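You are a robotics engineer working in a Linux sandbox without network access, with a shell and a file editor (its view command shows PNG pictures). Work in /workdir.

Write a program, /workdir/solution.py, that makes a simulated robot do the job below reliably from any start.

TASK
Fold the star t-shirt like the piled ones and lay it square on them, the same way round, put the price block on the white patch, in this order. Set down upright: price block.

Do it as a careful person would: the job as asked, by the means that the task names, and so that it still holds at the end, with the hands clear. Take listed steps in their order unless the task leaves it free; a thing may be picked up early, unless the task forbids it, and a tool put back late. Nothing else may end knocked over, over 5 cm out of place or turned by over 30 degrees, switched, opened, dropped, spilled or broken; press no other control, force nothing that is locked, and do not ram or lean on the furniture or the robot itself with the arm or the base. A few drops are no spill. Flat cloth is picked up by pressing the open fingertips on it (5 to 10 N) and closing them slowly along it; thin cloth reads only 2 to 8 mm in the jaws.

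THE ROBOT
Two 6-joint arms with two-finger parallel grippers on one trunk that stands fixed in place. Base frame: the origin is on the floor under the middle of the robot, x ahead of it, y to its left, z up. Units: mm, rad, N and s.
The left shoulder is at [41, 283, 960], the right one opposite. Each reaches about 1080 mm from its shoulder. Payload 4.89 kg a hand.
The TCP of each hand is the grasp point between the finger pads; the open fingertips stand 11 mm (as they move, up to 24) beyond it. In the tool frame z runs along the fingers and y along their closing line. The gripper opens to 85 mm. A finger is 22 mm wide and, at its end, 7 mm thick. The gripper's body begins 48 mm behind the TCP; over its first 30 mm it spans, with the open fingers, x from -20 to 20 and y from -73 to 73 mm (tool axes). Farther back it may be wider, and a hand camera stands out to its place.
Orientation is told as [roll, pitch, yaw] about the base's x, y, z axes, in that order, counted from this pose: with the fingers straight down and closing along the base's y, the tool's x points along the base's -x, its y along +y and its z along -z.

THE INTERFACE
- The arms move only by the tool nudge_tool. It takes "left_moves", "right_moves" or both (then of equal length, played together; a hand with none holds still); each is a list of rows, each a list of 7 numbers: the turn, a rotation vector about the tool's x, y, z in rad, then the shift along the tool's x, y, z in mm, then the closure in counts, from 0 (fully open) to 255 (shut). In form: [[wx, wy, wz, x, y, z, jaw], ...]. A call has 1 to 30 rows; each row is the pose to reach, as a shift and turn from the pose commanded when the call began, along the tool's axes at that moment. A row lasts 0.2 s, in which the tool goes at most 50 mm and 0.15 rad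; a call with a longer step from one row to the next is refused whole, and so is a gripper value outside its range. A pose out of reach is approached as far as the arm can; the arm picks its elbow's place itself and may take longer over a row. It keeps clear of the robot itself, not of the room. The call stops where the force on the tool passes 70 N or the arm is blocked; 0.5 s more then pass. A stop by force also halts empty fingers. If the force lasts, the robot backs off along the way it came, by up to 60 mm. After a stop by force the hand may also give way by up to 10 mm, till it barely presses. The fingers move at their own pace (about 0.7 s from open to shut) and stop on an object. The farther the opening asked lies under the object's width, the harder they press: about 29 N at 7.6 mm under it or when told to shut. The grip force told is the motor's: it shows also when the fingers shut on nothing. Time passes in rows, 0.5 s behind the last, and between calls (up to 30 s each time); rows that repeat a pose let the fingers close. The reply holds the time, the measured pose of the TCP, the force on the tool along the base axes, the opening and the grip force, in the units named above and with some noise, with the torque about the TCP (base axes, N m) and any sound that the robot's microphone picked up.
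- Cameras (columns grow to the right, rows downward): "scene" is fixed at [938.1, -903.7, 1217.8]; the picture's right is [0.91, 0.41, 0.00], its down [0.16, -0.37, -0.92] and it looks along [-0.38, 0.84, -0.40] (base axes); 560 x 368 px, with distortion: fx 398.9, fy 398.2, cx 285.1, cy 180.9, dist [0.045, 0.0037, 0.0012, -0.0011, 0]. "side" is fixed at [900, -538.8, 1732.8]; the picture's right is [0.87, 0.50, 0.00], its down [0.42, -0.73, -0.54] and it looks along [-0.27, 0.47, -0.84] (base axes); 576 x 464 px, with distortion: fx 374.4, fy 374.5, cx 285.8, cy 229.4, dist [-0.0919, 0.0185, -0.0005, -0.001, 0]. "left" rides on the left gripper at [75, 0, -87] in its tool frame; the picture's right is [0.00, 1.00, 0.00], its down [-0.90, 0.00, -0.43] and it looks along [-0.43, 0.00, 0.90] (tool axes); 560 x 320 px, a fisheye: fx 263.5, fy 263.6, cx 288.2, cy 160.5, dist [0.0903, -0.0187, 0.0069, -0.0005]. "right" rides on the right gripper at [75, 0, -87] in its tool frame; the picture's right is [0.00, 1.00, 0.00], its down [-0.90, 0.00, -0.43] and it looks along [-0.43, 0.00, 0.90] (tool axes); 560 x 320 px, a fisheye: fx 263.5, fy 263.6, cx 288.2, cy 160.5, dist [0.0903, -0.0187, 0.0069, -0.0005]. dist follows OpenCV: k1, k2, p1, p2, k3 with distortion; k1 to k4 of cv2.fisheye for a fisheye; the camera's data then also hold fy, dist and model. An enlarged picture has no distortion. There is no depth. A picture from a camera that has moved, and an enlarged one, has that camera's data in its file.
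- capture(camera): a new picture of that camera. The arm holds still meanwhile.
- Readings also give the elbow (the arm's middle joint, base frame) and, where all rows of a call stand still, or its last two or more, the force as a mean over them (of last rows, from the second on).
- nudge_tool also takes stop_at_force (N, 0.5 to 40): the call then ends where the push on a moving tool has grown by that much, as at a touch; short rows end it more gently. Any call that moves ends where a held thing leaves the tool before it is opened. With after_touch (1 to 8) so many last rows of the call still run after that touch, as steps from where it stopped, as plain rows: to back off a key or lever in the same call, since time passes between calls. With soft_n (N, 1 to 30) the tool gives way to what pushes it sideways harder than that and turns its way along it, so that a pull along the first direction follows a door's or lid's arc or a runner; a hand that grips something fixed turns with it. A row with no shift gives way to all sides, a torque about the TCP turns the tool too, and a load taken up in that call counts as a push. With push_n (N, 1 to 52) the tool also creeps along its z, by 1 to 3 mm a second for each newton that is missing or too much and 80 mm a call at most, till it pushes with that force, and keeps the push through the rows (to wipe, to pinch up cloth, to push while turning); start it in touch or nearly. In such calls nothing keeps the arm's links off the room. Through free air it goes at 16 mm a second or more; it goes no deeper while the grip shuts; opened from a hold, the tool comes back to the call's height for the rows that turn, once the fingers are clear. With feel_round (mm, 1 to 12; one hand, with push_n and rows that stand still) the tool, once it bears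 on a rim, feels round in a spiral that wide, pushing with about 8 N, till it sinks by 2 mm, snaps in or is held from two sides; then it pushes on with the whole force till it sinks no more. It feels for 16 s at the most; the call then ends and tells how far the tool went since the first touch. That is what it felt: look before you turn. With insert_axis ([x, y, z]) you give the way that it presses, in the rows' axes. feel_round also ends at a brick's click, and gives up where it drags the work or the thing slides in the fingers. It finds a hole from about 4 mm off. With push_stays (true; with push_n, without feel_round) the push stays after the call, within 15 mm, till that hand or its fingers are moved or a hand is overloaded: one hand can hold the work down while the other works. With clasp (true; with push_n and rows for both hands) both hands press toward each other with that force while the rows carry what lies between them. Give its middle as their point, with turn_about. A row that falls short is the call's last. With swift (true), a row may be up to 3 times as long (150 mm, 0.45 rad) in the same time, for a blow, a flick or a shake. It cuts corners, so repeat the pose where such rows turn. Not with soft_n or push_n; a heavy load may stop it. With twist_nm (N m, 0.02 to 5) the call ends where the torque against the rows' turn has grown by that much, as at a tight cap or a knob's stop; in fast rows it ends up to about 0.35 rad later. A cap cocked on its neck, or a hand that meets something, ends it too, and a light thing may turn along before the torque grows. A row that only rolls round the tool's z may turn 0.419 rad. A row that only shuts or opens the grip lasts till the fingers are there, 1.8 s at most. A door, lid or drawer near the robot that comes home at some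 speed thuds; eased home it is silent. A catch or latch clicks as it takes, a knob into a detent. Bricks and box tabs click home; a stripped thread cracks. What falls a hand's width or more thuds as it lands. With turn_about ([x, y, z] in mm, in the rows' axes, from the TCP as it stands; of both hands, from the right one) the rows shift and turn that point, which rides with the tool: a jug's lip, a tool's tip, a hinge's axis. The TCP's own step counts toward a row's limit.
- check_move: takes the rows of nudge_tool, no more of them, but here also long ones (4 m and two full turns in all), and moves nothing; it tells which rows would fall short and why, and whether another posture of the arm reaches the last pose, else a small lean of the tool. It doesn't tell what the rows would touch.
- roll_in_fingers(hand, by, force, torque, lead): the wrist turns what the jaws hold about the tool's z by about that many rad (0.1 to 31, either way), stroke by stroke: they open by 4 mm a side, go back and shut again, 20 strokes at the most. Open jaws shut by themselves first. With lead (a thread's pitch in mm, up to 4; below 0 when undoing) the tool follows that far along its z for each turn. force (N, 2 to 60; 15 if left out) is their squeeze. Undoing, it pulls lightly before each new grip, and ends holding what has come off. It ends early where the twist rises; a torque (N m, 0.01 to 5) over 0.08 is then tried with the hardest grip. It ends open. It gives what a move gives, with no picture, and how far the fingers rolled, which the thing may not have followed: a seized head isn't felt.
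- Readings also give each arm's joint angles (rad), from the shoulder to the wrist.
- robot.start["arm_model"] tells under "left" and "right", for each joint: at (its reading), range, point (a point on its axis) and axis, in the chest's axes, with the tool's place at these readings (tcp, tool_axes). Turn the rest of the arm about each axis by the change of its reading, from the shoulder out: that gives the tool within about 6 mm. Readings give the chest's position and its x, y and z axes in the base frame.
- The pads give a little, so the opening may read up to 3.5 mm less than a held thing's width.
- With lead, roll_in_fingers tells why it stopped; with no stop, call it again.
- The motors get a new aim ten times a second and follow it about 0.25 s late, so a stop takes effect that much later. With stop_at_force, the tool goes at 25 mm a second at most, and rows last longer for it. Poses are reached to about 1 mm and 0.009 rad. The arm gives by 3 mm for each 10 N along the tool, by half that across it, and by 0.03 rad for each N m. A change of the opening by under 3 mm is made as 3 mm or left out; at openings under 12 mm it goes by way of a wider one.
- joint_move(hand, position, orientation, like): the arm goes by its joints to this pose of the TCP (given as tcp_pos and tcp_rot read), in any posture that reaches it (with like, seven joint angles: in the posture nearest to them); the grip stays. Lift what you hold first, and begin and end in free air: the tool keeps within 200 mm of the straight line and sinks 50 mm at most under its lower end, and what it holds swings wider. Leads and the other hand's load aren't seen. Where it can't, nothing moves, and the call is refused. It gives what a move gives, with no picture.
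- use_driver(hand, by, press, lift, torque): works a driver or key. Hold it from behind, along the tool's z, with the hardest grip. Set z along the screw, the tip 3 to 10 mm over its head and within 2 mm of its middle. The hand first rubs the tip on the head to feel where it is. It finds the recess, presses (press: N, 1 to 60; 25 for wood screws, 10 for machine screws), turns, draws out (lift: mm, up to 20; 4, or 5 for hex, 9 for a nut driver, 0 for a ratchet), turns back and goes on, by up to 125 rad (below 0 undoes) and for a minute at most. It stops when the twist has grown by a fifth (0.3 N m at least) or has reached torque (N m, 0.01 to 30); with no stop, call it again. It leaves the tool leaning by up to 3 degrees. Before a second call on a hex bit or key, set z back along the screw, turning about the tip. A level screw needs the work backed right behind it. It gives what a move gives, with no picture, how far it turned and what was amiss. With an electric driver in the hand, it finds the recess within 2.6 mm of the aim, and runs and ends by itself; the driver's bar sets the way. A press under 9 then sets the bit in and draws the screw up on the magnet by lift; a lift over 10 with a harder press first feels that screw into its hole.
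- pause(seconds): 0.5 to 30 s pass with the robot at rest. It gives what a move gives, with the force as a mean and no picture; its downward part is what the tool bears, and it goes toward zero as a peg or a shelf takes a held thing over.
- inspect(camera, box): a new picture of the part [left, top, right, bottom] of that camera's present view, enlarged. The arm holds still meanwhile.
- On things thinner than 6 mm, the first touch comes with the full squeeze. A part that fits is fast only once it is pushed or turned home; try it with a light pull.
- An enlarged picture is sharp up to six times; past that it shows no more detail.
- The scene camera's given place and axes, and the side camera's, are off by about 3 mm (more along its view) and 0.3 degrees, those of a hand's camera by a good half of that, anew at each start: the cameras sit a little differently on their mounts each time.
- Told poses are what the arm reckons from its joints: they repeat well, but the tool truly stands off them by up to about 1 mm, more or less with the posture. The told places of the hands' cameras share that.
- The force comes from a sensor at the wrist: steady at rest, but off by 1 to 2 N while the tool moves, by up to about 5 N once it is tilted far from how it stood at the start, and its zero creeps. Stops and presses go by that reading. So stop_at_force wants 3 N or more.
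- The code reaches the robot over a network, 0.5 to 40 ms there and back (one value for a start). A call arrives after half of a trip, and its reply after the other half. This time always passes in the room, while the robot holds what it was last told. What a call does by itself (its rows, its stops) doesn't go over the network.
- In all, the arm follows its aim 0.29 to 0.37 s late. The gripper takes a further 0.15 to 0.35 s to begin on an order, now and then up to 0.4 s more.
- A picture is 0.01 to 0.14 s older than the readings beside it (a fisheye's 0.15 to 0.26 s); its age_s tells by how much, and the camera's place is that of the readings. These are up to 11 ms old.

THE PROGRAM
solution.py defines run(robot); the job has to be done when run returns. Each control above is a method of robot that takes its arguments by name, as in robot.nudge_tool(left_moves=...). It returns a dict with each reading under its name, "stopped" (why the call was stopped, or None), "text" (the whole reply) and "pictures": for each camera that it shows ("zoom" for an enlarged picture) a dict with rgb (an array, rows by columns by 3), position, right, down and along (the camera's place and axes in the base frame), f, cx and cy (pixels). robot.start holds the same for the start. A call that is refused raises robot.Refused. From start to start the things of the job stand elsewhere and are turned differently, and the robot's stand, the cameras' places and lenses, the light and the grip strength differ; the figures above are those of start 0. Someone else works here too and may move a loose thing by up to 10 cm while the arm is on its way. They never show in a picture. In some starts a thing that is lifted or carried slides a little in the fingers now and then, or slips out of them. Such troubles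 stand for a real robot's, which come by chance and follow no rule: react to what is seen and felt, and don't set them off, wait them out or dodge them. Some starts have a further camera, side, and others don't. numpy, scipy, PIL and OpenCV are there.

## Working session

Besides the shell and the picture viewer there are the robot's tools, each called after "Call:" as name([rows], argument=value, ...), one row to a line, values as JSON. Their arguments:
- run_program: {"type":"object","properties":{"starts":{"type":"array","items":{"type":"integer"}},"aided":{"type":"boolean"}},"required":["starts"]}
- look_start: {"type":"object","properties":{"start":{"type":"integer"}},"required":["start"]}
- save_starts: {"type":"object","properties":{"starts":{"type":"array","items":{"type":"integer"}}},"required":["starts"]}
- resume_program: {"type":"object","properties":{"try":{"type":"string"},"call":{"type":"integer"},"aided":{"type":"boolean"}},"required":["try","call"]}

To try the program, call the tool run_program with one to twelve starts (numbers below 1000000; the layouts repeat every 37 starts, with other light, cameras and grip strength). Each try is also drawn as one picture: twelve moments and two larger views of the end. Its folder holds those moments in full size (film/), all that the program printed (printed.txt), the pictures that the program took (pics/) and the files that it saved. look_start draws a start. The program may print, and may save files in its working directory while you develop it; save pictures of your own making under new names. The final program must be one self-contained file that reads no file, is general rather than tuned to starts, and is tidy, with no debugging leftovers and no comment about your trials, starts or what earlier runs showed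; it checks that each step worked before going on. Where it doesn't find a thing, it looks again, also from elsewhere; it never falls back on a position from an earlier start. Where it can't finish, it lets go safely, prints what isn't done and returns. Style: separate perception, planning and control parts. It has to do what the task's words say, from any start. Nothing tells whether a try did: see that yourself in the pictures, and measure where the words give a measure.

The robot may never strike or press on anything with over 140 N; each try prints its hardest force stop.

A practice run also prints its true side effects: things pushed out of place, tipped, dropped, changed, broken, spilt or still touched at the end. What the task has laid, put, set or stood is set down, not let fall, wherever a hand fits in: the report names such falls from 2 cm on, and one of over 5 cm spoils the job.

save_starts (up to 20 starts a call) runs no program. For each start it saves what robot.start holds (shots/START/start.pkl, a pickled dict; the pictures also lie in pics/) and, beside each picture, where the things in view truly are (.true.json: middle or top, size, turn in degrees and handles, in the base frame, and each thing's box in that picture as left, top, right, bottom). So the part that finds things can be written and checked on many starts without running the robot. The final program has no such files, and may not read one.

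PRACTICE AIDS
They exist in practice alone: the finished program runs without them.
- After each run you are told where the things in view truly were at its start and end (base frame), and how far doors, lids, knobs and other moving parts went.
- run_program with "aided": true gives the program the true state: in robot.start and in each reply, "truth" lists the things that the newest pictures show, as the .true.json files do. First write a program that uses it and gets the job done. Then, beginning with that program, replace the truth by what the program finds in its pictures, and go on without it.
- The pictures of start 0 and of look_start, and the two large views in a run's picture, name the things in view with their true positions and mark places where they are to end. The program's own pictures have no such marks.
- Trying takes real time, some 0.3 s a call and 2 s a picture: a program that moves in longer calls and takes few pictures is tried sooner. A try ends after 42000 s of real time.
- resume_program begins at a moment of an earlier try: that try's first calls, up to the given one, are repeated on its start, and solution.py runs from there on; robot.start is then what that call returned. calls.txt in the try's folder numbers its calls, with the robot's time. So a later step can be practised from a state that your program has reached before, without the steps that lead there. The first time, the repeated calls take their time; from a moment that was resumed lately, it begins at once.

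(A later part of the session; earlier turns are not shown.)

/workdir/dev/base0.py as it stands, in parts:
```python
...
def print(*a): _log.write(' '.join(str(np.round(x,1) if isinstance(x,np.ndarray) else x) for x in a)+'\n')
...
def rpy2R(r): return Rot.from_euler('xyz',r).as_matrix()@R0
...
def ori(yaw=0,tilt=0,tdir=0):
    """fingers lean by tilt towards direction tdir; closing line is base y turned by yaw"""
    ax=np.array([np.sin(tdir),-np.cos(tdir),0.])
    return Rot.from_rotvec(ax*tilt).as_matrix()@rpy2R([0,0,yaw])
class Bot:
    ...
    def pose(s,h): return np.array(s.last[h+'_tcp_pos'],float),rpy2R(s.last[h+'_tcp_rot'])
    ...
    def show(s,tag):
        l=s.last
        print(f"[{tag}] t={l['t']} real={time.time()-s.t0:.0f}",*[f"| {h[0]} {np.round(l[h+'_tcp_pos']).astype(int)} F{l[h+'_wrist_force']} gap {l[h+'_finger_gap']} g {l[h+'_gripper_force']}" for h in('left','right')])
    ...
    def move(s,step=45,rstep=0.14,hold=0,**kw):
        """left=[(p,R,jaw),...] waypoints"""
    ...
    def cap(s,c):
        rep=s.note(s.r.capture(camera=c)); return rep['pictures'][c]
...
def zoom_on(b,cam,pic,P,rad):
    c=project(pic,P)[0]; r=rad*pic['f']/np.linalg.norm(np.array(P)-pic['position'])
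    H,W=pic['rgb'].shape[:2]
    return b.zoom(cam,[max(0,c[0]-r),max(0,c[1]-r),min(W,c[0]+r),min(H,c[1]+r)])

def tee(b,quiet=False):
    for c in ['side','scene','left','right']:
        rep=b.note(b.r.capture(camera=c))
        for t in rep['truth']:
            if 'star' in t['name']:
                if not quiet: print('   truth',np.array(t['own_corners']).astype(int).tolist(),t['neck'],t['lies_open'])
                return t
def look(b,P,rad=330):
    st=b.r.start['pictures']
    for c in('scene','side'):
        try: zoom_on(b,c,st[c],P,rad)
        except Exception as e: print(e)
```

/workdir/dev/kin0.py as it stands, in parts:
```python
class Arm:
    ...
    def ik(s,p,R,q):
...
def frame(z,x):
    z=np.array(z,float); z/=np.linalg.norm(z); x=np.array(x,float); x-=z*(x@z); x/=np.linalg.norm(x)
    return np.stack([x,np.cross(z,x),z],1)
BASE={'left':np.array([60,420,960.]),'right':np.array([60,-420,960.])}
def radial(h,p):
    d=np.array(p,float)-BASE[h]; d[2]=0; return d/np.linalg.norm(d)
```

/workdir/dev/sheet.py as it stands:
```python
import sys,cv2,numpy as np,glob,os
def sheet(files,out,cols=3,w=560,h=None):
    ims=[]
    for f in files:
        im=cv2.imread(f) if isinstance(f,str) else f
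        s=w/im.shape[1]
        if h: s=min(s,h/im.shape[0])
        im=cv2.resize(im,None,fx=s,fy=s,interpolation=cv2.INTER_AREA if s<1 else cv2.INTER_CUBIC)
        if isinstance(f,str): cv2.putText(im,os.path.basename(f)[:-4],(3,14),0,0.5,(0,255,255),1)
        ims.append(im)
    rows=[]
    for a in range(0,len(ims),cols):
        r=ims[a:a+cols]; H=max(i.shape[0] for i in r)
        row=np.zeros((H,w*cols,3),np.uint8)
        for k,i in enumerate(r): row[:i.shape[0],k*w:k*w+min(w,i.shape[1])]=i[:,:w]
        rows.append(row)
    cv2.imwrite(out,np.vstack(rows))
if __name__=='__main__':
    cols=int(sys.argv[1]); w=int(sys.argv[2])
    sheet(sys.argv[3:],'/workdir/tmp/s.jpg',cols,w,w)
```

Call:
run_program(starts=[0,9,6,31], aided=true)

```text
start 0: the program crashed; ended at 10 s after 2 calls; force stops 0; side effects: fair tee is still touched; picture: runs/005_start0/film.png
truly, at the start (base frame, mm): blue star t-shirt middle [835.0, 458.0, 778.0], its own corners (two of the hem, then the upper outer ends) [[775.0, 491.0, 746.0], [824.0, 464.0, 745.0], [816.0, 362.0, 745.0], [822.0, 558.0, 749.0]], the middle of its top edge [912.0, 412.0, 745.0], 21% lying open; price block middle [723.0, -442.0, 755.0], turned 123.0 degrees; white patch top [652.0, -204.0, 748.0], turned -90.0 degrees; folded blue t-shirt middle [825.0, -209.0, 779.0], turned -89.0 degrees; black stall board middle [790.0, -204.0, 744.0], turned -90.0 degrees; folded blue t-shirt middle [835.0, -205.0, 758.0], turned -91.0 degrees
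truly, at the end (base frame, mm): blue star t-shirt middle [683.0, 101.0, 1148.0], its own corners (two of the hem, then the upper outer ends) [[642.0, 98.0, 1077.0], [670.0, 100.0, 1147.0], [770.0, 102.0, 1047.0], [608.0, 151.0, 1009.0]], the middle of its top edge [714.0, 154.0, 1050.0], 15% lying open; price block middle [723.0, -442.0, 755.0], turned 123.0 degrees; white patch top [652.0, -204.0, 748.0], turned -90.0 degrees; folded blue t-shirt middle [825.0, -209.0, 779.0], turned -89.0 degrees; black stall board middle [790.0, -204.0, 744.0], turned -90.0 degrees
Traceback (most recent call last):
  File "solution.py", line 146, in run
    b.move(left=[([c[0],c[1],1100],),(P,)],hold=2); b.show('lift')
    ~~~~~~^^^^^^^^^^^^^^^^^^^^^^^^^^^^^^^^^^^^^^^^
  File "solution.py", line 63, in move
    return s.play(paths,**kw)
           ~~~~~~^^^^^^^^^^^^
  File "solution.py", line 41, in play
    if short: raise RuntimeError('short')
              ^^^^^^^^^^^^^^^^^^^^^^^^^^^
RuntimeError: short

start 9: the program crashed; ended at 7 s after 2 calls; force stops 0; side effects: fair tee is still touched; picture: runs/005_start9/film.png
truly, at the start (base frame, mm): blue star t-shirt middle [674.0, 297.0, 778.0], its own corners (two of the hem, then the upper outer ends) [[607.0, 312.0, 746.0], [662.0, 299.0, 745.0], [681.0, 199.0, 745.0], [634.0, 389.0, 749.0]], the middle of its top edge [760.0, 273.0, 745.0], 21% lying open; price block middle [586.0, -536.0, 755.0], turned 58.0 degrees; white patch top [558.0, -324.0, 748.0], turned -92.0 degrees; folded blue t-shirt middle [730.0, -334.0, 779.0], turned -91.0 degrees; folded blue t-shirt middle [740.0, -332.0, 758.0], turned -93.0 degrees; black stall board middle [695.0, -328.0, 744.0], turned -92.0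 degrees; white tub middle [667.0, 295.0, 780.0], turned -102.0 degrees; grey tub middle [999.0, -420.0, 780.0], turned -90.0 degrees; tea towel middle [1004.0, -437.0, 767.0], its own corners [[980.0, -396.0, 745.0], [1091.0, -401.0, 751.0], [1112.0, -462.0, 824.0], [920.0, -551.0, 752.0]], 23% lying open
truly, at the end (base frame, mm): blue star t-shirt middle [666.0, 81.0, 1195.0], its own corners (two of the hem, then the upper outer ends) [[623.0, 81.0, 1107.0], [650.0, 83.0, 1170.0], [698.0, 40.0, 1116.0], [582.0, 128.0, 1060.0]], the middle of its top edge [759.0, 86.0, 1131.0], 15% lying open; price block middle [586.0, -536.0, 755.0], turned 58.0 degrees; white patch top [558.0, -324.0, 748.0], turned -92.0 degrees; folded blue t-shirt middle [730.0, -334.0, 779.0], turned -91.0 degrees; black stall board middle [695.0, -328.0, 744.0], turned -92.0 degrees; folded blue t-shirt middle [740.0, -332.0, 758.0], turned -93.0 degrees
Traceback (most recent call last):
  File "solution.py", line 146, in run
    b.move(left=[([c[0],c[1],1100],),(P,)],hold=2); b.show('lift')
    ~~~~~~^^^^^^^^^^^^^^^^^^^^^^^^^^^^^^^^^^^^^^^^
  File "solution.py", line 63, in move
    return s.play(paths,**kw)
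           ~~~~~~^^^^^^^^^^^^
  File "solution.py", line 41, in play
    if short: raise RuntimeError('short')
              ^^^^^^^^^^^^^^^^^^^^^^^^^^^
RuntimeError: short

start 6: the program crashed; ended at 9 s after 2 calls; force stops 0; side effects: fair tee is still touched; picture: runs/005_start6/film.png
truly, at the start (base frame, mm): blue star t-shirt middle [768.0, 381.0, 778.0], its own corners (two of the hem, then the upper outer ends) [[699.0, 382.0, 746.0], [755.0, 381.0, 745.0], [795.0, 287.0, 745.0], [710.0, 464.0, 749.0]], the middle of its top edge [857.0, 375.0, 745.0], 21% lying open; price block middle [656.0, -409.0, 755.0], turned 91.0 degrees; white patch top [600.0, -208.0, 748.0], turned -92.0 degrees; folded blue t-shirt middle [772.0, -219.0, 779.0], turned -91.0 degrees; black stall board middle [737.0, -213.0, 744.0], turned -92.0 degrees; folded blue t-shirt middle [782.0, -217.0, 758.0], turned -94.0 degrees
truly, at the end (base frame, mm): blue star t-shirt middle [671.0, 85.0, 1188.0], its own corners (two of the hem, then the upper outer ends) [[639.0, 68.0, 1085.0], [652.0, 80.0, 1160.0], [714.0, 55.0, 1120.0], [585.0, 111.0, 1045.0]], the middle of its top edge [760.0, 104.0, 1134.0], 14% lying open; price block middle [656.0, -409.0, 755.0], turned 91.0 degrees; white patch top [600.0, -208.0, 748.0], turned -92.0 degrees; folded blue t-shirt middle [772.0, -219.0, 779.0], turned -91.0 degrees; black stall board middle [737.0, -213.0, 744.0], turned -92.0 degrees; folded blue t-shirt middle [782.0, -217.0, 758.0], turned -94.0 degrees
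Traceback (most recent call last):
  File "solution.py", line 146, in run
    b.move(left=[([c[0],c[1],1100],),(P,)],hold=2); b.show('lift')
    ~~~~~~^^^^^^^^^^^^^^^^^^^^^^^^^^^^^^^^^^^^^^^^
  File "solution.py", line 63, in move
    return s.play(paths,**kw)
           ~~~~~~^^^^^^^^^^^^
  File "solution.py", line 41, in play
    if short: raise RuntimeError('short')
              ^^^^^^^^^^^^^^^^^^^^^^^^^^^
RuntimeError: short

start 31: the program crashed; ended at 7 s after 2 calls; force stops 0; side effects: fair tee is still touched; picture: runs/005_start31/film.png
truly, at the start (base frame, mm): blue star t-shirt middle [747.0, 349.0, 778.0], its own corners (two of the hem, then the upper outer ends) [[679.0, 355.0, 746.0], [734.0, 350.0, 745.0], [766.0, 253.0, 745.0], [696.0, 436.0, 749.0]], the middle of its top edge [835.0, 336.0, 745.0], 21% lying open; price block middle [681.0, -463.0, 755.0], turned 73.0 degrees; white patch top [607.0, -273.0, 748.0], turned -93.0 degrees; white tub middle [740.0, 346.0, 780.0], turned -95.0 degrees; folded blue t-shirt middle [779.0, -287.0, 779.0], turned -92.0 degrees; black stall board middle [744.0, -280.0, 744.0], turned -93.0 degrees; folded blue t-shirt middle [789.0, -286.0, 758.0], turned -95.0 degrees
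truly, at the end (base frame, mm): blue star t-shirt middle [672.0, 89.0, 1164.0], its own corners (two of the hem, then the upper outer ends) [[644.0, 72.0, 1080.0], [660.0, 84.0, 1152.0], [765.0, 90.0, 1050.0], [593.0, 79.0, 1046.0]], the middle of its top edge [673.0, 135.0, 1065.0], 14% lying open; price block middle [681.0, -463.0, 755.0], turned 73.0 degrees; white patch top [607.0, -273.0, 748.0], turned -93.0 degrees; folded blue t-shirt middle [779.0, -287.0, 779.0], turned -92.0 degrees; black stall board middle [744.0, -280.0, 744.0], turned -93.0 degrees; folded blue t-shirt middle [789.0, -286.0, 758.0], turned -95.0 degrees
Traceback (most recent call last):
  File "solution.py", line 146, in run
    b.move(left=[([c[0],c[1],1100],),(P,)],hold=2); b.show('lift')
    ~~~~~~^^^^^^^^^^^^^^^^^^^^^^^^^^^^^^^^^^^^^^^^
  File "solution.py", line 63, in move
    return s.play(paths,**kw)
           ~~~~~~^^^^^^^^^^^^
  File "solution.py", line 41, in play
    if short: raise RuntimeError('short')
              ^^^^^^^^^^^^^^^^^^^^^^^^^^^
RuntimeError: short
```

```bash
cd /workdir; for r in runs/005*; do echo $r; cut -c1-200 $r/log.txt; done
```

```text
runs/005_start0
[closed] t=5.6 real=70 | l [834 458 799] F[0.3, -0.6, 1.6] gap 6.5 g 8.1 | r [ 550 -300 1100] F[-0.6, 0.6, -0.4] gap 85.3 g 0.0
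SHORT left [ 670.   60. 1300.] [ 679.7   87.4 1284.8] t: 10.0
left_tcp_pos: [679.7, 87.4, 1284.8]
left_tcp_rot: [0.0, -0.007, -0.002]
left_wrist_force: [0.4, 0.1, -0.5]
left_moment: [0.01, 0.06, 0.0]
left_finger_gap: 4.4
left_gripper_force: 29.2
left_joint angles: [0.302, 0.796, 0.0, 0.019, 0.822, 1.573, 0.3]
left_elbow: [348.0, 323.0, 1256.9]
left han
runs/005_start31
[closed] t=3.5 real=40 | l [747 348 799] F[0.3, 0.3, 0.5] gap 6.6 g 13.9 | r [ 550 -300 1100] F[0.4, -0.5, 0.3] gap 85.0 g 0.1
SHORT left [ 670.   60. 1300.] [ 673.5   79.5 1286.5] t: 7.2
left_tcp_pos: [673.5, 79.5, 1286.5]
left_tcp_rot: [-0.006, -0.005, -0.004]
left_wrist_force: [-0.8, 1.0, -1.4]
left_moment: [-0.11, -0.1, 0.0]
left_finger_gap: 6.2
left_gripper_force: 12.9
left_joint angles: [0.314, 0.792, 0.0, 0.019, 0.819, 1.567, 0.311]
left_elbow: [345.8, 320.0, 1258.1]
le
runs/005_start6
[closed] t=5.1 real=56 | l [769 380 800] F[0.1, -0.2, 1.8] gap 7.7 g 15.6 | r [ 550 -300 1100] F[0.0, 1.8, 0.6] gap 85.0 g 0.1
SHORT left [ 670.   60. 1300.] [ 676.    82.4 1284.9] t: 9.0
left_tcp_pos: [676.0, 82.4, 1284.9]
left_tcp_rot: [-0.002, -0.003, 0.0]
left_wrist_force: [-0.1, 0.6, -0.4]
left_moment: [-0.08, 0.0, 0.02]
left_finger_gap: 7.7
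left_gripper_force: 15.3
left_joint angles: [0.309, 0.794, 0.0, 0.021, 0.819, 1.571, 0.309]
left_elbow: [346.9, 321.0, 1257.8]
left 
runs/005_start9
[closed] t=3.5 real=42 | l [674 297 800] F[0.0, -0.4, 1.1] gap 6.1 g 27.4 | r [ 549 -300 1100] F[0.1, 0.2, 0.1] gap 85.3 g 0.1
SHORT left [ 670.   60. 1300.] [ 670.1   75.1 1286.8] t: 7.0
left_tcp_pos: [670.1, 75.1, 1286.8]
left_tcp_rot: [0.001, -0.005, -0.002]
left_wrist_force: [0.1, -0.3, -0.7]
left_moment: [0.06, 0.0, 0.04]
left_finger_gap: 6.1
left_gripper_force: 25.6
left_joint angles: [0.323, 0.789, 0.0, 0.026, 0.819, 1.574, 0.323]
left_elbow: [344.0, 317.9, 1259.0]
left
```

```bash
cd /workdir/dev && cat >> kin0.py <<'E'
def lean(h,p,tilt,spin=0):
    d=radial(h,p); z=d*np.sin(tilt)+np.array([0,0,-np.cos(tilt)])
    return frame(z,-d*np.cos(tilt)+np.array([0,0,-np.sin(tilt)]))@Rot.from_rotvec([0,0,spin]).as_matrix()
def at(h,p,tilt,jaw=None,spin=0): return (np.array(p,float),lean(h,p,tilt,spin),jaw)
E
cat > e3.py <<'E'
def airgrab(b,free,g,tilt=1.35):
    d=radial(free,g); R=lean(free,g,tilt); z=R[:,2]
    b.move(**{free:[(g-d*170,R,0),(g+z*8,R,0)]}); b.cap(free)
    b.move(**{free:[(g+z*7,R,255)]},hold=5); b.show('got')
    assert b.last[free+'_finger_gap']>0.7
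def run(robot):
    b=Bot(robot)
    t=[t for t in robot.start['truth'] if 'star' in t['name']][0]
    c=np.array(t['centre']); 
    b.move(left=[([c[0],c[1],900],ori(0),100),([c[0],c[1],800],),([c[0],c[1],799],None,255)],right=[at('right',[500,-300,1100],1.0,0)]*3,hold=5); b.show('closed')
    P=np.array([680,60,1400.])
    b.move(left=[at('left',[c[0],c[1],1100],0.4),at('left',P-[0,0,100],0.9)],hold=2); b.show('lift')
    hold,free='left','right'
    for k in range(3):
        t=tee(b); look(b,P-[0,0,250])
        oc=np.array(t['own_corners']); i=oc[:,2].argmin()
        if k==2 or (k==1 and held<2):
            i=1-held if held<2 else 5-held
        g=oc[i]; print('target',i,g); held=i
        u=b.pose(hold)[0]-g; L=np.linalg.norm(u); u/=L
        airgrab(b,free,g+u*18)
        sg=1 if hold=='left' else -1
        L*=0.92
        b.move(**{hold:at(hold,[680,sg*L/2,1250],0.9),free:at(free,[680,-sg*L/2,1250],0.9)},hold=2); b.show('spread')
        tee(b); look(b,[680,0,1100])
        if k==2: break
        b.move(**{hold:[([679,sg*L/2,1250],None,0)]},hold=3)
        b.move(**{hold:at(hold,[520,sg*380,1200],1.0),free:at(free,P,1.1)},hold=4)
        hold,free=free,hold
    b.show('end')
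E
cat base0.py kin0.py e3.py > ../solution.py; cat > /tmp/t.py <<'E'
import os; os.chdir('/tmp')
exec(open('/workdir/dev/base0.py').read()); exec(open('/workdir/dev/kin0.py').read())
import builtins; print=builtins.print
s=pickle.load(open('/workdir/shots/0/start.pkl','rb'))
A={h:Arm(s['arm_model'][h],np.array([0,0,960.])) for h in BASE}
for h,p,t in [('left',[835,458,1100],.4),('left',[680,60,1300],.9),('right',[680,60,1400],1.1),('right',[680,60,850],1.35),('right',[550,-60,850],1.35),('right',[500,-300,1100],1.0)]:
    q=A[h].ik(np.array(p,float),lean(h,p,t),A[h].at); print(h,p,t,None if q is None else q.round(2))
E
python3 /tmp/t.py
```

```text
left [835, 458, 1100] 0.4 [-0.25  0.46  1.26  2.11  1.49 -0.18]
left [680, 60, 1300] 0.9 [ 0.27  0.13  1.46  2.48  1.37 -0.16]
right [680, 60, 1400] 1.1 [ 0.42  0.28  1.16  2.52  1.36 -0.11]
right [680, 60, 850] 1.35 [ 0.41  1.05  1.73  4.12  1.33 -0.06]
right [550, -60, 850] 1.35 [ 0.27  0.98  2.24  4.55  1.21 -0.08]
right [500, -300, 1100] 1.0 [-0.29 -0.46  2.54  3.    1.11 -0.33]
```

Call:
run_program(starts=[0,9,6], aided=true)

```text
start 0: the program crashed; ended at 42 s after 32 calls; force stops 0; side effects: fair tee is still touched; picture: runs/006_start0/film.png
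truly, at the start (base frame, mm): blue star t-shirt middle [835.0, 458.0, 778.0], its own corners (two of the hem, then the upper outer ends) [[775.0, 491.0, 746.0], [824.0, 464.0, 745.0], [816.0, 362.0, 745.0], [822.0, 558.0, 749.0]], the middle of its top edge [912.0, 412.0, 745.0], 21% lying open; price block middle [723.0, -442.0, 755.0], turned 123.0 degrees; white patch top [652.0, -204.0, 748.0], turned -90.0 degrees; folded blue t-shirt middle [825.0, -209.0, 779.0], turned -89.0 degrees; black stall board middle [790.0, -204.0, 744.0], turned -90.0 degrees; folded blue t-shirt middle [835.0, -205.0, 758.0], turned -91.0 degrees
truly, at the end (base frame, mm): blue star t-shirt middle [692.0, 36.0, 1158.0], its own corners (two of the hem, then the upper outer ends) [[778.0, -1.0, 1140.0], [681.0, 60.0, 1382.0], [742.0, 32.0, 1115.0], [637.0, 45.0, 932.0]], the middle of its top edge [709.0, 95.0, 1019.0], 11% lying open; price block middle [723.0, -442.0, 755.0], turned 123.0 degrees; white patch top [652.0, -204.0, 748.0], turned -90.0 degrees; folded blue t-shirt middle [825.0, -209.0, 779.0], turned -89.0 degrees; folded blue t-shirt middle [835.0, -205.0, 758.0], turned -91.0 degrees
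Traceback (most recent call last):
  File "solution.py", line 158, in run
    airgrab(b,free,g+u*18)
    ~~~~~~~^^^^^^^^^^^^^^^
  File "solution.py", line 142, in airgrab
    assert b.last[free+'_finger_gap']>0.7
           ^^^^^^^^^^^^^^^^^^^^^^^^^^^^^^
AssertionError

start 9: the program ran to its end; ended at 47 s after 36 calls; force stops 0; side effects: fair tee is still touched; picture: runs/006_start9/film.png
truly, at the start (base frame, mm): blue star t-shirt middle [674.0, 297.0, 778.0], its own corners (two of the hem, then the upper outer ends) [[607.0, 312.0, 746.0], [662.0, 299.0, 745.0], [681.0, 199.0, 745.0], [634.0, 389.0, 749.0]], the middle of its top edge [760.0, 273.0, 745.0], 21% lying open; price block middle [586.0, -536.0, 755.0], turned 58.0 degrees; white patch top [558.0, -324.0, 748.0], turned -92.0 degrees; folded blue t-shirt middle [730.0, -334.0, 779.0], turned -91.0 degrees; folded blue t-shirt middle [740.0, -332.0, 758.0], turned -93.0 degrees; black stall board middle [695.0, -328.0, 744.0], turned -92.0 degrees; white tub middle [667.0, 295.0, 780.0], turned -102.0 degrees; grey tub middle [999.0, -420.0, 780.0], turned -90.0 degrees; tea towel middle [1004.0, -437.0, 767.0], its own corners [[980.0, -396.0, 745.0], [1091.0, -401.0, 751.0], [1112.0, -462.0, 824.0], [920.0, -551.0, 752.0]], 23% lying open
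truly, at the end (base frame, mm): blue star t-shirt middle [702.0, -93.0, 1145.0], its own corners (two of the hem, then the upper outer ends) [[676.0, -133.0, 1234.0], [696.0, 116.0, 1237.0], [636.0, -130.0, 1200.0], [703.0, -122.0, 908.0]], the middle of its top edge [684.0, -65.0, 1072.0], 15% lying open; price block middle [586.0, -536.0, 755.0], turned 58.0 degrees; white patch top [558.0, -324.0, 748.0], turned -92.0 degrees

start 6: the program ran to its end; ended at 46 s after 36 calls; force stops 0; side effects: fair tee is still touched; picture: runs/006_start6/film.png
truly, at the start (base frame, mm): blue star t-shirt middle [768.0, 381.0, 778.0], its own corners (two of the hem, then the upper outer ends) [[699.0, 382.0, 746.0], [755.0, 381.0, 745.0], [795.0, 287.0, 745.0], [710.0, 464.0, 749.0]], the middle of its top edge [857.0, 375.0, 745.0], 21% lying open; price block middle [656.0, -409.0, 755.0], turned 91.0 degrees; white patch top [600.0, -208.0, 748.0], turned -92.0 degrees; folded blue t-shirt middle [772.0, -219.0, 779.0], turned -91.0 degrees; black stall board middle [737.0, -213.0, 744.0], turned -92.0 degrees; folded blue t-shirt middle [782.0, -217.0, 758.0], turned -94.0 degrees
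truly, at the end (base frame, mm): blue star t-shirt middle [668.0, -83.0, 1188.0], its own corners (two of the hem, then the upper outer ends) [[679.0, -93.0, 1249.0], [669.0, 94.0, 1233.0], [637.0, -103.0, 1139.0], [669.0, -136.0, 990.0]], the middle of its top edge [627.0, -127.0, 1052.0], 16% lying open; price block middle [656.0, -409.0, 755.0], turned 91.0 degrees; white patch top [600.0, -208.0, 748.0], turned -92.0 degrees
```

```bash
cd /workdir; for r in runs/006*; do echo $r; cut -c1-200 $r/log.txt; done
```

```text
runs/006_start0
[closed] t=4.5 real=34 | l [835 458 799] F[0.2, -0.8, 1.8] gap 6.1 g 12.4 | r [ 500 -300 1100] F[-0.1, 1.3, 0.2] gap 85.3 g 0.0
[lift] t=9.1 real=97 | l [ 680   60 1300] F[0.2, 0.8, 1.4] gap 4.8 g 28.9 | r [ 500 -300 1100] F[0.1, 1.4, -0.1] gap 85.3 g 0.1
   truth [[682, 69, 1085], [711, 47, 1201], [799, 10, 1100], [712, 134, 1030]] [747.0, 73.0, 1085.0] 0.12
target 3 [ 712.  134. 1030.]
[got] t=15.1 real=176 | l [ 680   61 1300] F[-0.1, 0.9, 0.7] gap 4.8 g 29.1 | r [ 715  134 1046] F[1.4, 0.3, 0.2] gap 2.7 g 28.8
[spread] t=17.7 real=219 | l [ 679  129 1250] F[-0.1, -2.1, 2.0] gap 5.1 g 28.7 | r [ 680 -129 1250] F[0.7, 4.1, -1.0] gap 2.7 g 28.6
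   truth [[666, -62, 1260], [695, 56, 1240], [785, 91, 1043], [687, -125, 1232]] [717.0, 7.0, 1072.0] 0.18
   truth [[640, 110, 1107], [676, 49, 942], [719, 82, 966], [689, 67, 1384]] [743.0, 78.0, 1195.0] 0.12
target 1 [676.  49. 942.]
[got] t=27.2 real=333 | l [682  46 959] F[-1.1, 1.1, 2.2] gap 2.4 g 28.8 | r [ 680   60 1400] F[0.4, 0.1, 0.1] gap 2.7 g 28.8
[spread] t=29.8 real=374 | l [ 680  211 1250] F[-0.4, 0.0, 0.9] gap 2.4 g 29.2 | r [ 680 -211 1250] F[-0.2, 1.9, 0.0] gap 2.7 g 28.2
   truth [[691, 17, 1034], [677, 212, 1232], [729, 137, 974], [688, -208, 1233]] [720.0, -112.0, 1048.0] 0.22
   truth [[767, -30, 1144], [681, 60, 1382], [718, -6, 1113], [622, 34, 934]] [753.0, 41.0, 1018.0] 0.11
target 0 [ 767.  -30. 1144.]
[got] t=41.5 real=518 | l [ 680   60 1400] F[0.1, 0.9, 0.6] gap 2.4 g 28.6 | r [ 767  -21 1159] F[0.6, 0.8, -0.4] gap 0.0 g 20.8
runs/006_start6
[closed] t=5.1 real=45 | l [768 381 800] F[0.2, 0.2, 2.0] gap 8.0 g 16.7 | r [ 500 -300 1100] F[-1.6, -1.9, -0.5] gap 85.0 g 0.1
[lift] t=9.4 real=106 | l [ 680   60 1300] F[0.2, 0.4, -0.7] gap 7.7 g 15.1 | r [ 500 -300 1100] F[-1.3, -2.3, -0.2] gap 85.0 g 0.1
   truth [[686, 24, 1089], [706, 54, 1178], [748, -29, 1187], [656, 105, 1038]] [766.0, -7.0, 1184.0] 0.13
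target 3 [ 656.  105. 1038.]
[got] t=15.6 real=187 | l [ 680   60 1300] F[0.2, -0.1, -0.4] gap 7.7 g 15.2 | r [ 663  106 1054] F[-2.6, -4.0, 0.4] gap 2.4 g 38.5
[spread] t=18.1 real=231 | l [ 679  121 1250] F[-0.1, -3.1, 0.3] gap 7.7 g 15.6 | r [ 680 -123 1249] F[-1.7, 1.3, -0.8] gap 2.4 g 38.8
   truth [[766, -50, 1199], [703, 22, 1205], [763, 6, 1174], [668, -129, 1238]] [805.0, 35.0, 1172.0] 0.23
   truth [[687, 136, 1114], [653, 27, 951], [757, 114, 980], [672, 53, 1386]] [716.0, 22.0, 1219.0] 0.13
target 1 [653.  27. 951.]
[got] t=28.6 real=365 | l [660  24 967] F[-0.4, -0.7, 1.0] gap 2.1 g 38.9 | r [ 680   60 1400] F[-2.4, -3.3, -0.2] gap 2.4 g 39.1
[spread] t=31.3 real=412 | l [ 679  207 1250] F[-0.6, -0.2, -0.7] gap 2.1 g 38.9 | r [ 680 -208 1250] F[-1.2, -1.1, -0.2] gap 2.4 g 38.7
   truth [[718, 50, 1081], [668, 204, 1231], [733, 104, 943], [668, -212, 1239]] [719.0, -134.0, 1058.0] 0.24
   truth [[724, 96, 1201], [672, 58, 1381], [708, 65, 1084], [681, -21, 940]] [691.0, 35.0, 994.0] 0.11
target 0 [ 724.   96. 1201.]
[got] t=43.7 real=562 | l [ 680   59 1400] F[0.8, 0.0, -0.9] gap 2.1 g 38.6 | r [ 726   97 1217] F[-2.3, -4.8, 0.5] gap 6.3 g 23.3
[spread] t=45.8 real=599 | l [ 679   94 1250] F[0.1, -1.5, 0.6] gap 2.1 g 38.6 | r [ 680  -95 1250] F[-1.6, -0.8, -0.9] gap 6.3 g 23.5
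   truth [[679, -93, 1249], [669, 94, 1233], [636, -102, 1139], [670, -137, 990]] [625.0, -126.0, 1051.0] 0.16
[end] t=45.8 real=601 | l [ 679   94 1250] F[0.1, -1.5, 0.6] gap 2.1 g 38.6 | r [ 680  -95 1250] F[-1.6, -0.8, -0.9] gap 6.3 g 23.5
runs/006_start9
[closed] t=4.0 real=32 | l [674 296 799] F[-0.1, -0.4, 1.7] gap 6.1 g 23.2 | r [ 500 -300 1100] F[-0.9, 3.0, -1.8] gap 85.3 g 0.1
[lift] t=8.0 real=84 | l [ 680   60 1300] F[2.0, -0.6, 1.5] gap 5.7 g 21.2 | r [ 500 -300 1100] F[-0.6, 3.2, -1.3] gap 85.3 g 0.1
   truth [[674, 33, 1088], [724, 65, 1204], [750, -28, 1155], [629, 83, 1026]] [757.0, 18.0, 1134.0] 0.13
target 3 [ 629.   83. 1026.]
[got] t=15.1 real=174 | l [ 680   60 1300] F[1.9, -1.3, 1.7] gap 5.7 g 20.8 | r [ 638   85 1043] F[-2.2, 3.8, -2.6] gap 2.3 g 34.7
[spread] t=17.5 real=213 | l [ 680  128 1250] F[1.8, -4.3, 2.6] gap 5.7 g 21.9 | r [ 680 -128 1250] F[-1.5, 6.5, -2.3] gap 2.3 g 34.7
   truth [[758, 7, 1136], [702, 59, 1182], [780, 40, 1128], [667, -135, 1239]] [750.0, 30.0, 1109.0] 0.19
   truth [[765, 101, 1126], [648, 38, 949], [705, 102, 972], [672, 52, 1386]] [776.0, 40.0, 1218.0] 0.11
target 1 [648.  38. 949.]
[got] t=29.1 real=359 | l [655  35 965] F[3.1, -2.0, 3.6] gap 2.1 g 32.8 | r [ 680   60 1400] F[-1.8, 3.1, -2.7] gap 2.3 g 34.8
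[spread] t=31.7 real=408 | l [ 680  208 1250] F[1.8, -0.7, 1.8] gap 1.7 g 33.5 | r [ 680 -208 1250] F[-1.1, 3.3, -1.5] gap 2.3 g 34.7
   truth [[751, -6, 1032], [703, 198, 1228], [711, 81, 928], [667, -213, 1238]] [744.0, -148.0, 1052.0] 0.24
   truth [[662, 81, 1114], [707, 47, 1383], [643, 79, 1064], [773, -7, 910]] [703.0, 83.0, 967.0] 0.13
target 0 [ 662.   81. 1114.]
[got] t=44.6 real=542 | l [ 680   60 1400] F[2.0, -1.4, 2.3] gap 1.7 g 33.3 | r [ 669   83 1131] F[-2.6, 4.2, -2.6] gap 4.4 g 21.3
[spread] t=46.9 real=569 | l [ 680  132 1250] F[1.7, -1.5, 2.7] gap 1.7 g 33.1 | r [ 680 -133 1250] F[-1.3, 3.7, -2.1] gap 4.4 g 22.2
   truth [[676, -133, 1234], [696, 116, 1237], [636, -130, 1200], [708, -118, 908]] [686.0, -64.0, 1072.0] 0.15
[end] t=46.9 real=571 | l [ 680  132 1250] F[1.7, -1.5, 2.7] gap 1.7 g 33.1 | r [ 680 -133 1250] F[-1.3, 3.7, -2.1] gap 4.4 g 22.2
```

```bash
cd /workdir/runs; python3 /workdir/dev/sheet.py 4 500 $(ls 006_start6/pics/*zoom.png | awk 'NR%2==1') $(ls 006_start9/pics/*zoom.png | awk 'NR%2==1' )
```

```text
(no output)
```

View /workdir/tmp/s.jpg

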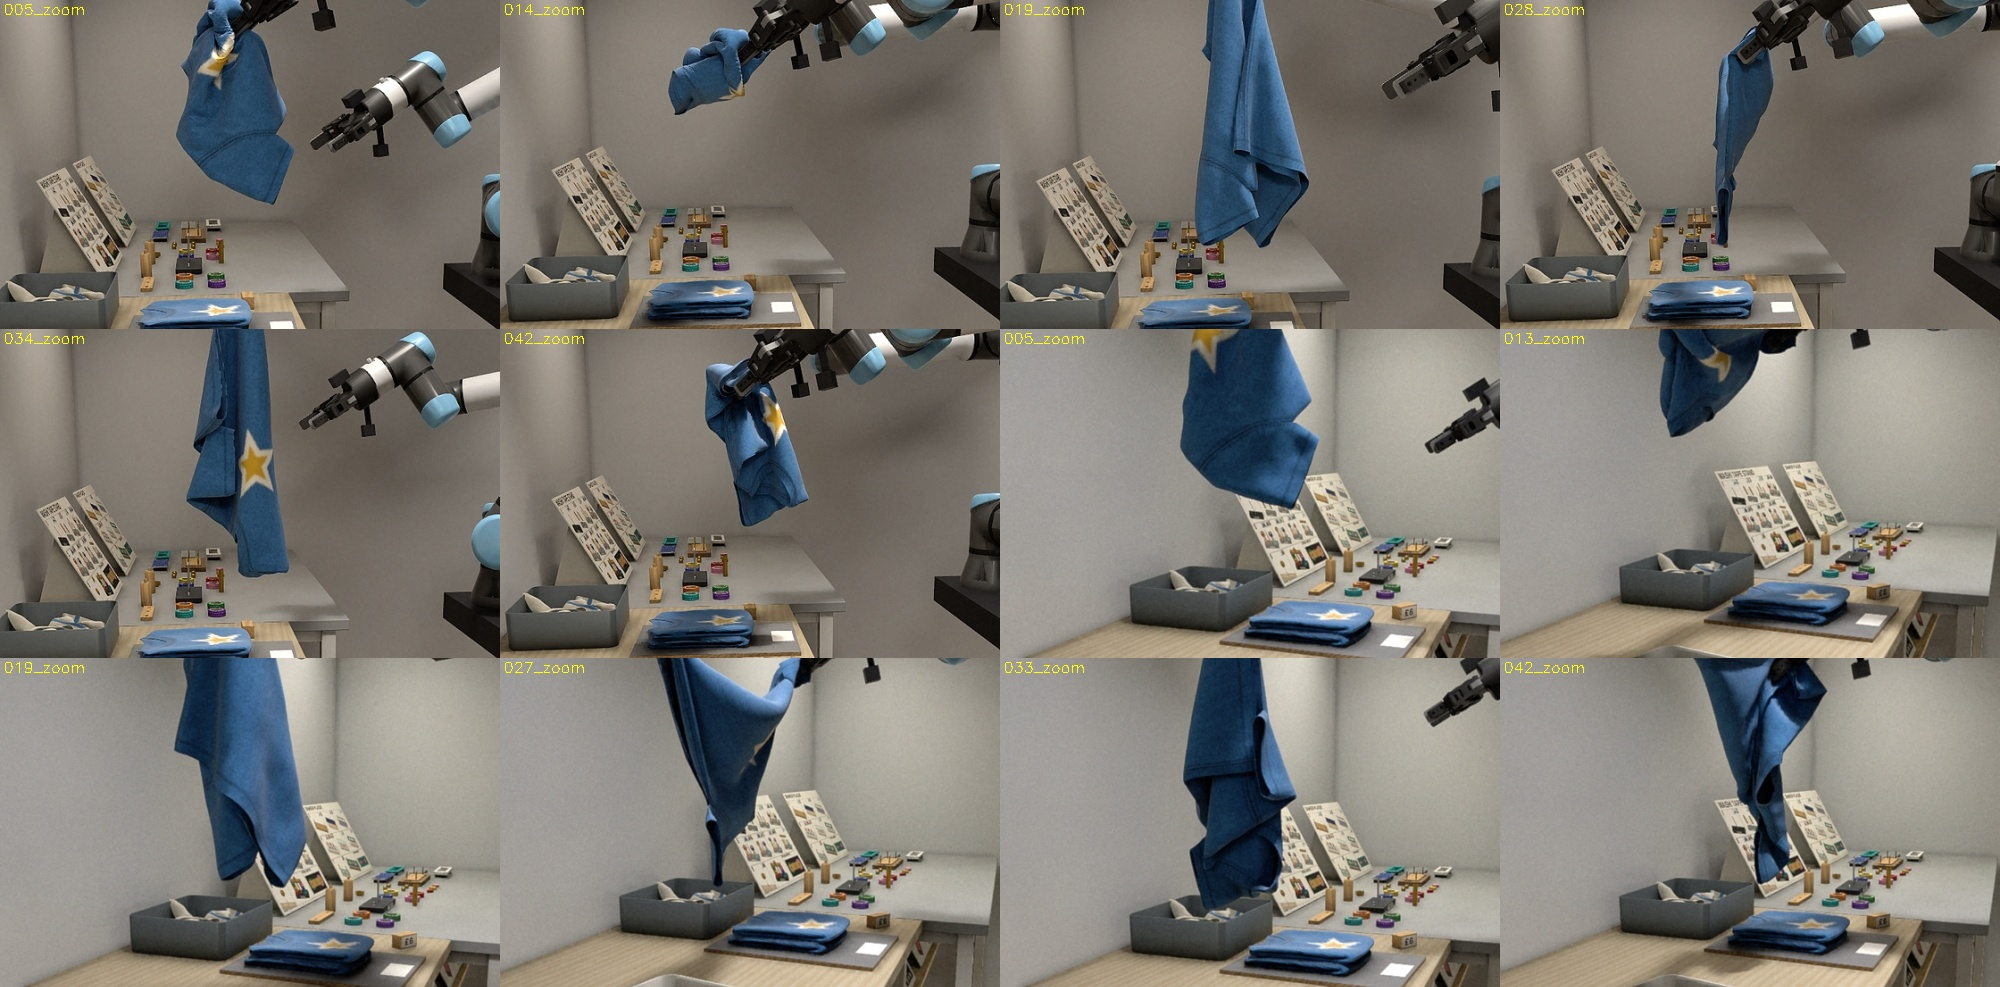

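```bash
cd /workdir/dev; cat ../runs/006_start6/calls.txt | tr '\n' ';'; cat > e4.py <<'E'
def airgrab(b,free,g,tilt=1.35):
    d=radial(free,g); R=lean(free,g,tilt); z=R[:,2]
    b.move(**{free:[(g-d*170,R,0),(g+z*8,R,0)]}); b.cap(free)
    b.move(**{free:[(g+z*7,R,255)]},hold=5); b.show('got')
    assert b.last[free+'_finger_gap']>0.7
def topview(b,h,p,n=1):
    p=np.array(p,float)
    R=rpy2R([0,0.25,0])
    b.move(**{h:(p+[-60,0,330],R,0)}); pic=b.cap(h); zoom_on(b,h,pic,p,330)
def run(robot):
    b=Bot(robot)
    t=tee(b); oc=np.array(t['own_corners'])
    g=oc[2]; u=b.pose('right')[0]-g; L=np.linalg.norm(u); u/=L
    airgrab(b,'left',g+u*18)
    y0=60
    def both(x,z,w,tilt,**k): b.move(left=at('left',[x,y0+w/2,z],tilt),right=at('right',[x,y0-w/2,z],tilt),**k)
    both(700,1250,385,0.9,hold=2); b.show('spread'); tee(b); b.cap('scene')
    both(700,1250,405,0.9,hold=2); b.show('spread'); tee(b); look(b,[700,y0,1080])
    b.move(left=[at('left',[x,y0+200,z],0.8) for x,z in [(960,1120),(950,1060),(620,790)]],right=[at('right',[x,y0-200,z],0.8) for x,z in [(960,1120),(950,1060),(620,790)]],step=35)
    b.show('laid'); tee(b); look(b,[750,y0,760])
    b.move(left=([619,y0+200,790],None,0),right=([619,y0-200,790],None,0),hold=3)
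    b.move(left=([560,y0+250,1000],),right=([500,-300,1050],))
    topview(b,'left',[780,y0,745]); tee(b); look(b,[750,y0,760]); b.show('end')
E
cat base0.py kin0.py e4.py > ../solution.py; sed -i 's/st=b.r.start\[.pictures.\]$/st={c:b.cap(c) for c in ("scene","side")}/' base0.py ../solution.py
```

```text
1 5.1 s nudge_tool;2 9.4 s nudge_tool;3 9.4 s capture;4 9.4 s inspect;5 9.4 s inspect;6 12.5 s nudge_tool;7 12.5 s capture;8 15.6 s nudge_tool;9 18.1 s nudge_tool;10 18.1 s capture;11 18.1 s inspect;12 18.1 s inspect;13 19.7 s nudge_tool;14 22.6 s nudge_tool;15 22.6 s capture;16 22.6 s inspect;17 22.6 s inspect;18 25.9 s nudge_tool;19 25.9 s capture;20 28.6 s nudge_tool;21 31.3 s nudge_tool;22 31.3 s capture;23 31.4 s inspect;24 31.4 s inspect;25 33.7 s nudge_tool;26 36.4 s nudge_tool;27 36.4 s capture;28 36.5 s inspect;29 36.5 s inspect;30 40.8 s nudge_tool;31 40.8 s capture;32 43.7 s nudge_tool;33 45.8 s nudge_tool;34 45.8 s capture;35 45.8 s inspect;36 45.9 s inspect;
```

```bash
cd /workdir/dev; sed -i 's/y0=60/y0=20/; s/(620,790)/(580,790)/g; s/\[619,y0/[579,y0/g; s/(960,1120),(950,1060)/(920,1130),(910,1060)/g' e4.py; cat base0.py kin0.py e4.py > ../solution.py
```

```text
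(no output)
```

Call:
resume_program(try="runs/006_start6", call=14, aided=true)

```text
start 6: the program ran to its end; ended at 45 s after 29 calls; force stops 0; side effects: none; picture: runs/007_start6/film.png
truly, at the start (base frame, mm): blue star t-shirt middle [768.0, 381.0, 778.0], its own corners (two of the hem, then the upper outer ends) [[699.0, 382.0, 746.0], [755.0, 381.0, 745.0], [795.0, 287.0, 745.0], [710.0, 464.0, 749.0]], the middle of its top edge [857.0, 375.0, 745.0], 21% lying open; price block middle [656.0, -409.0, 755.0], turned 91.0 degrees; white patch top [600.0, -208.0, 748.0], turned -92.0 degrees; folded blue t-shirt middle [772.0, -219.0, 779.0], turned -91.0 degrees; black stall board middle [737.0, -213.0, 744.0], turned -92.0 degrees; folded blue t-shirt middle [782.0, -217.0, 758.0], turned -94.0 degrees
truly, at the end (base frame, mm): blue star t-shirt middle [628.0, 47.0, 750.0], its own corners (two of the hem, then the upper outer ends) [[822.0, -83.0, 745.0], [776.0, 232.0, 742.0], [590.0, 230.0, 741.0], [561.0, -188.0, 750.0]], the middle of its top edge [647.0, 36.0, 746.0], 63% lying open; price block middle [656.0, -409.0, 755.0], turned 91.0 degrees; white patch top [600.0, -208.0, 748.0], turned -92.0 degrees; folded blue t-shirt middle [772.0, -219.0, 779.0], turned -91.0 degrees; black stall board middle [737.0, -213.0, 744.0], turned -92.0 degrees; folded blue t-shirt middle [782.0, -217.0, 758.0], turned -94.0 degrees
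```

```bash
cd /workdir; for r in runs/007*; do echo $r; cut -c1-200 $r/log.txt; done; python3 dev/sheet.py 3 640 runs/007*/pics/*zoom.png
```

```text
runs/007_start6
   truth [[687, 136, 1114], [653, 27, 951], [757, 114, 980], [672, 53, 1386]] [716.0, 22.0, 1219.0] 0.13
[got] t=28.5 real=52 | l [760 109 996] F[-0.4, -0.5, 0.5] gap 3.5 g 2.4 | r [ 680   60 1400] F[-1.6, -3.0, -0.4] gap 2.4 g 38.6
[spread] t=31.0 real=83 | l [ 700  214 1250] F[-0.1, -0.1, -1.0] gap 2.1 g 9.9 | r [ 700 -172 1250] F[-1.5, -2.2, -0.2] gap 2.4 g 38.5
   truth [[685, -72, 971], [681, 224, 1032], [694, 215, 1236], [689, -177, 1239]] [714.0, 29.0, 1169.0] 0.19
[spread] t=32.4 real=101 | l [ 700  223 1250] F[-0.5, -1.5, -0.9] gap 2.1 g 9.9 | r [ 701 -182 1251] F[-1.5, -1.4, -0.5] gap 2.4 g 39.1
   truth [[688, -79, 978], [684, 230, 1025], [694, 225, 1235], [689, -187, 1239]] [723.0, 25.0, 1179.0] 0.17
[laid] t=38.0 real=171 | l [580 219 791] F[0.4, -0.4, 0.5] gap 2.1 g 9.3 | r [ 580 -181  791] F[-1.7, -1.6, -0.1] gap 2.4 g 39.0
   truth [[828, -81, 746], [775, 232, 742], [572, 222, 777], [568, -187, 781]] [647.0, 29.0, 746.0] 0.56
   truth [[822, -83, 745], [776, 232, 742], [590, 230, 741], [561, -188, 750]] [647.0, 36.0, 746.0] 0.63
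[end] t=44.9 real=208 | l [ 719   20 1076] F[-0.5, 0.7, 0.8] gap 85.0 g 0.0 | r [ 501 -302 1051] F[-1.9, -2.2, -0.1] gap 85.0 g 0.1
```

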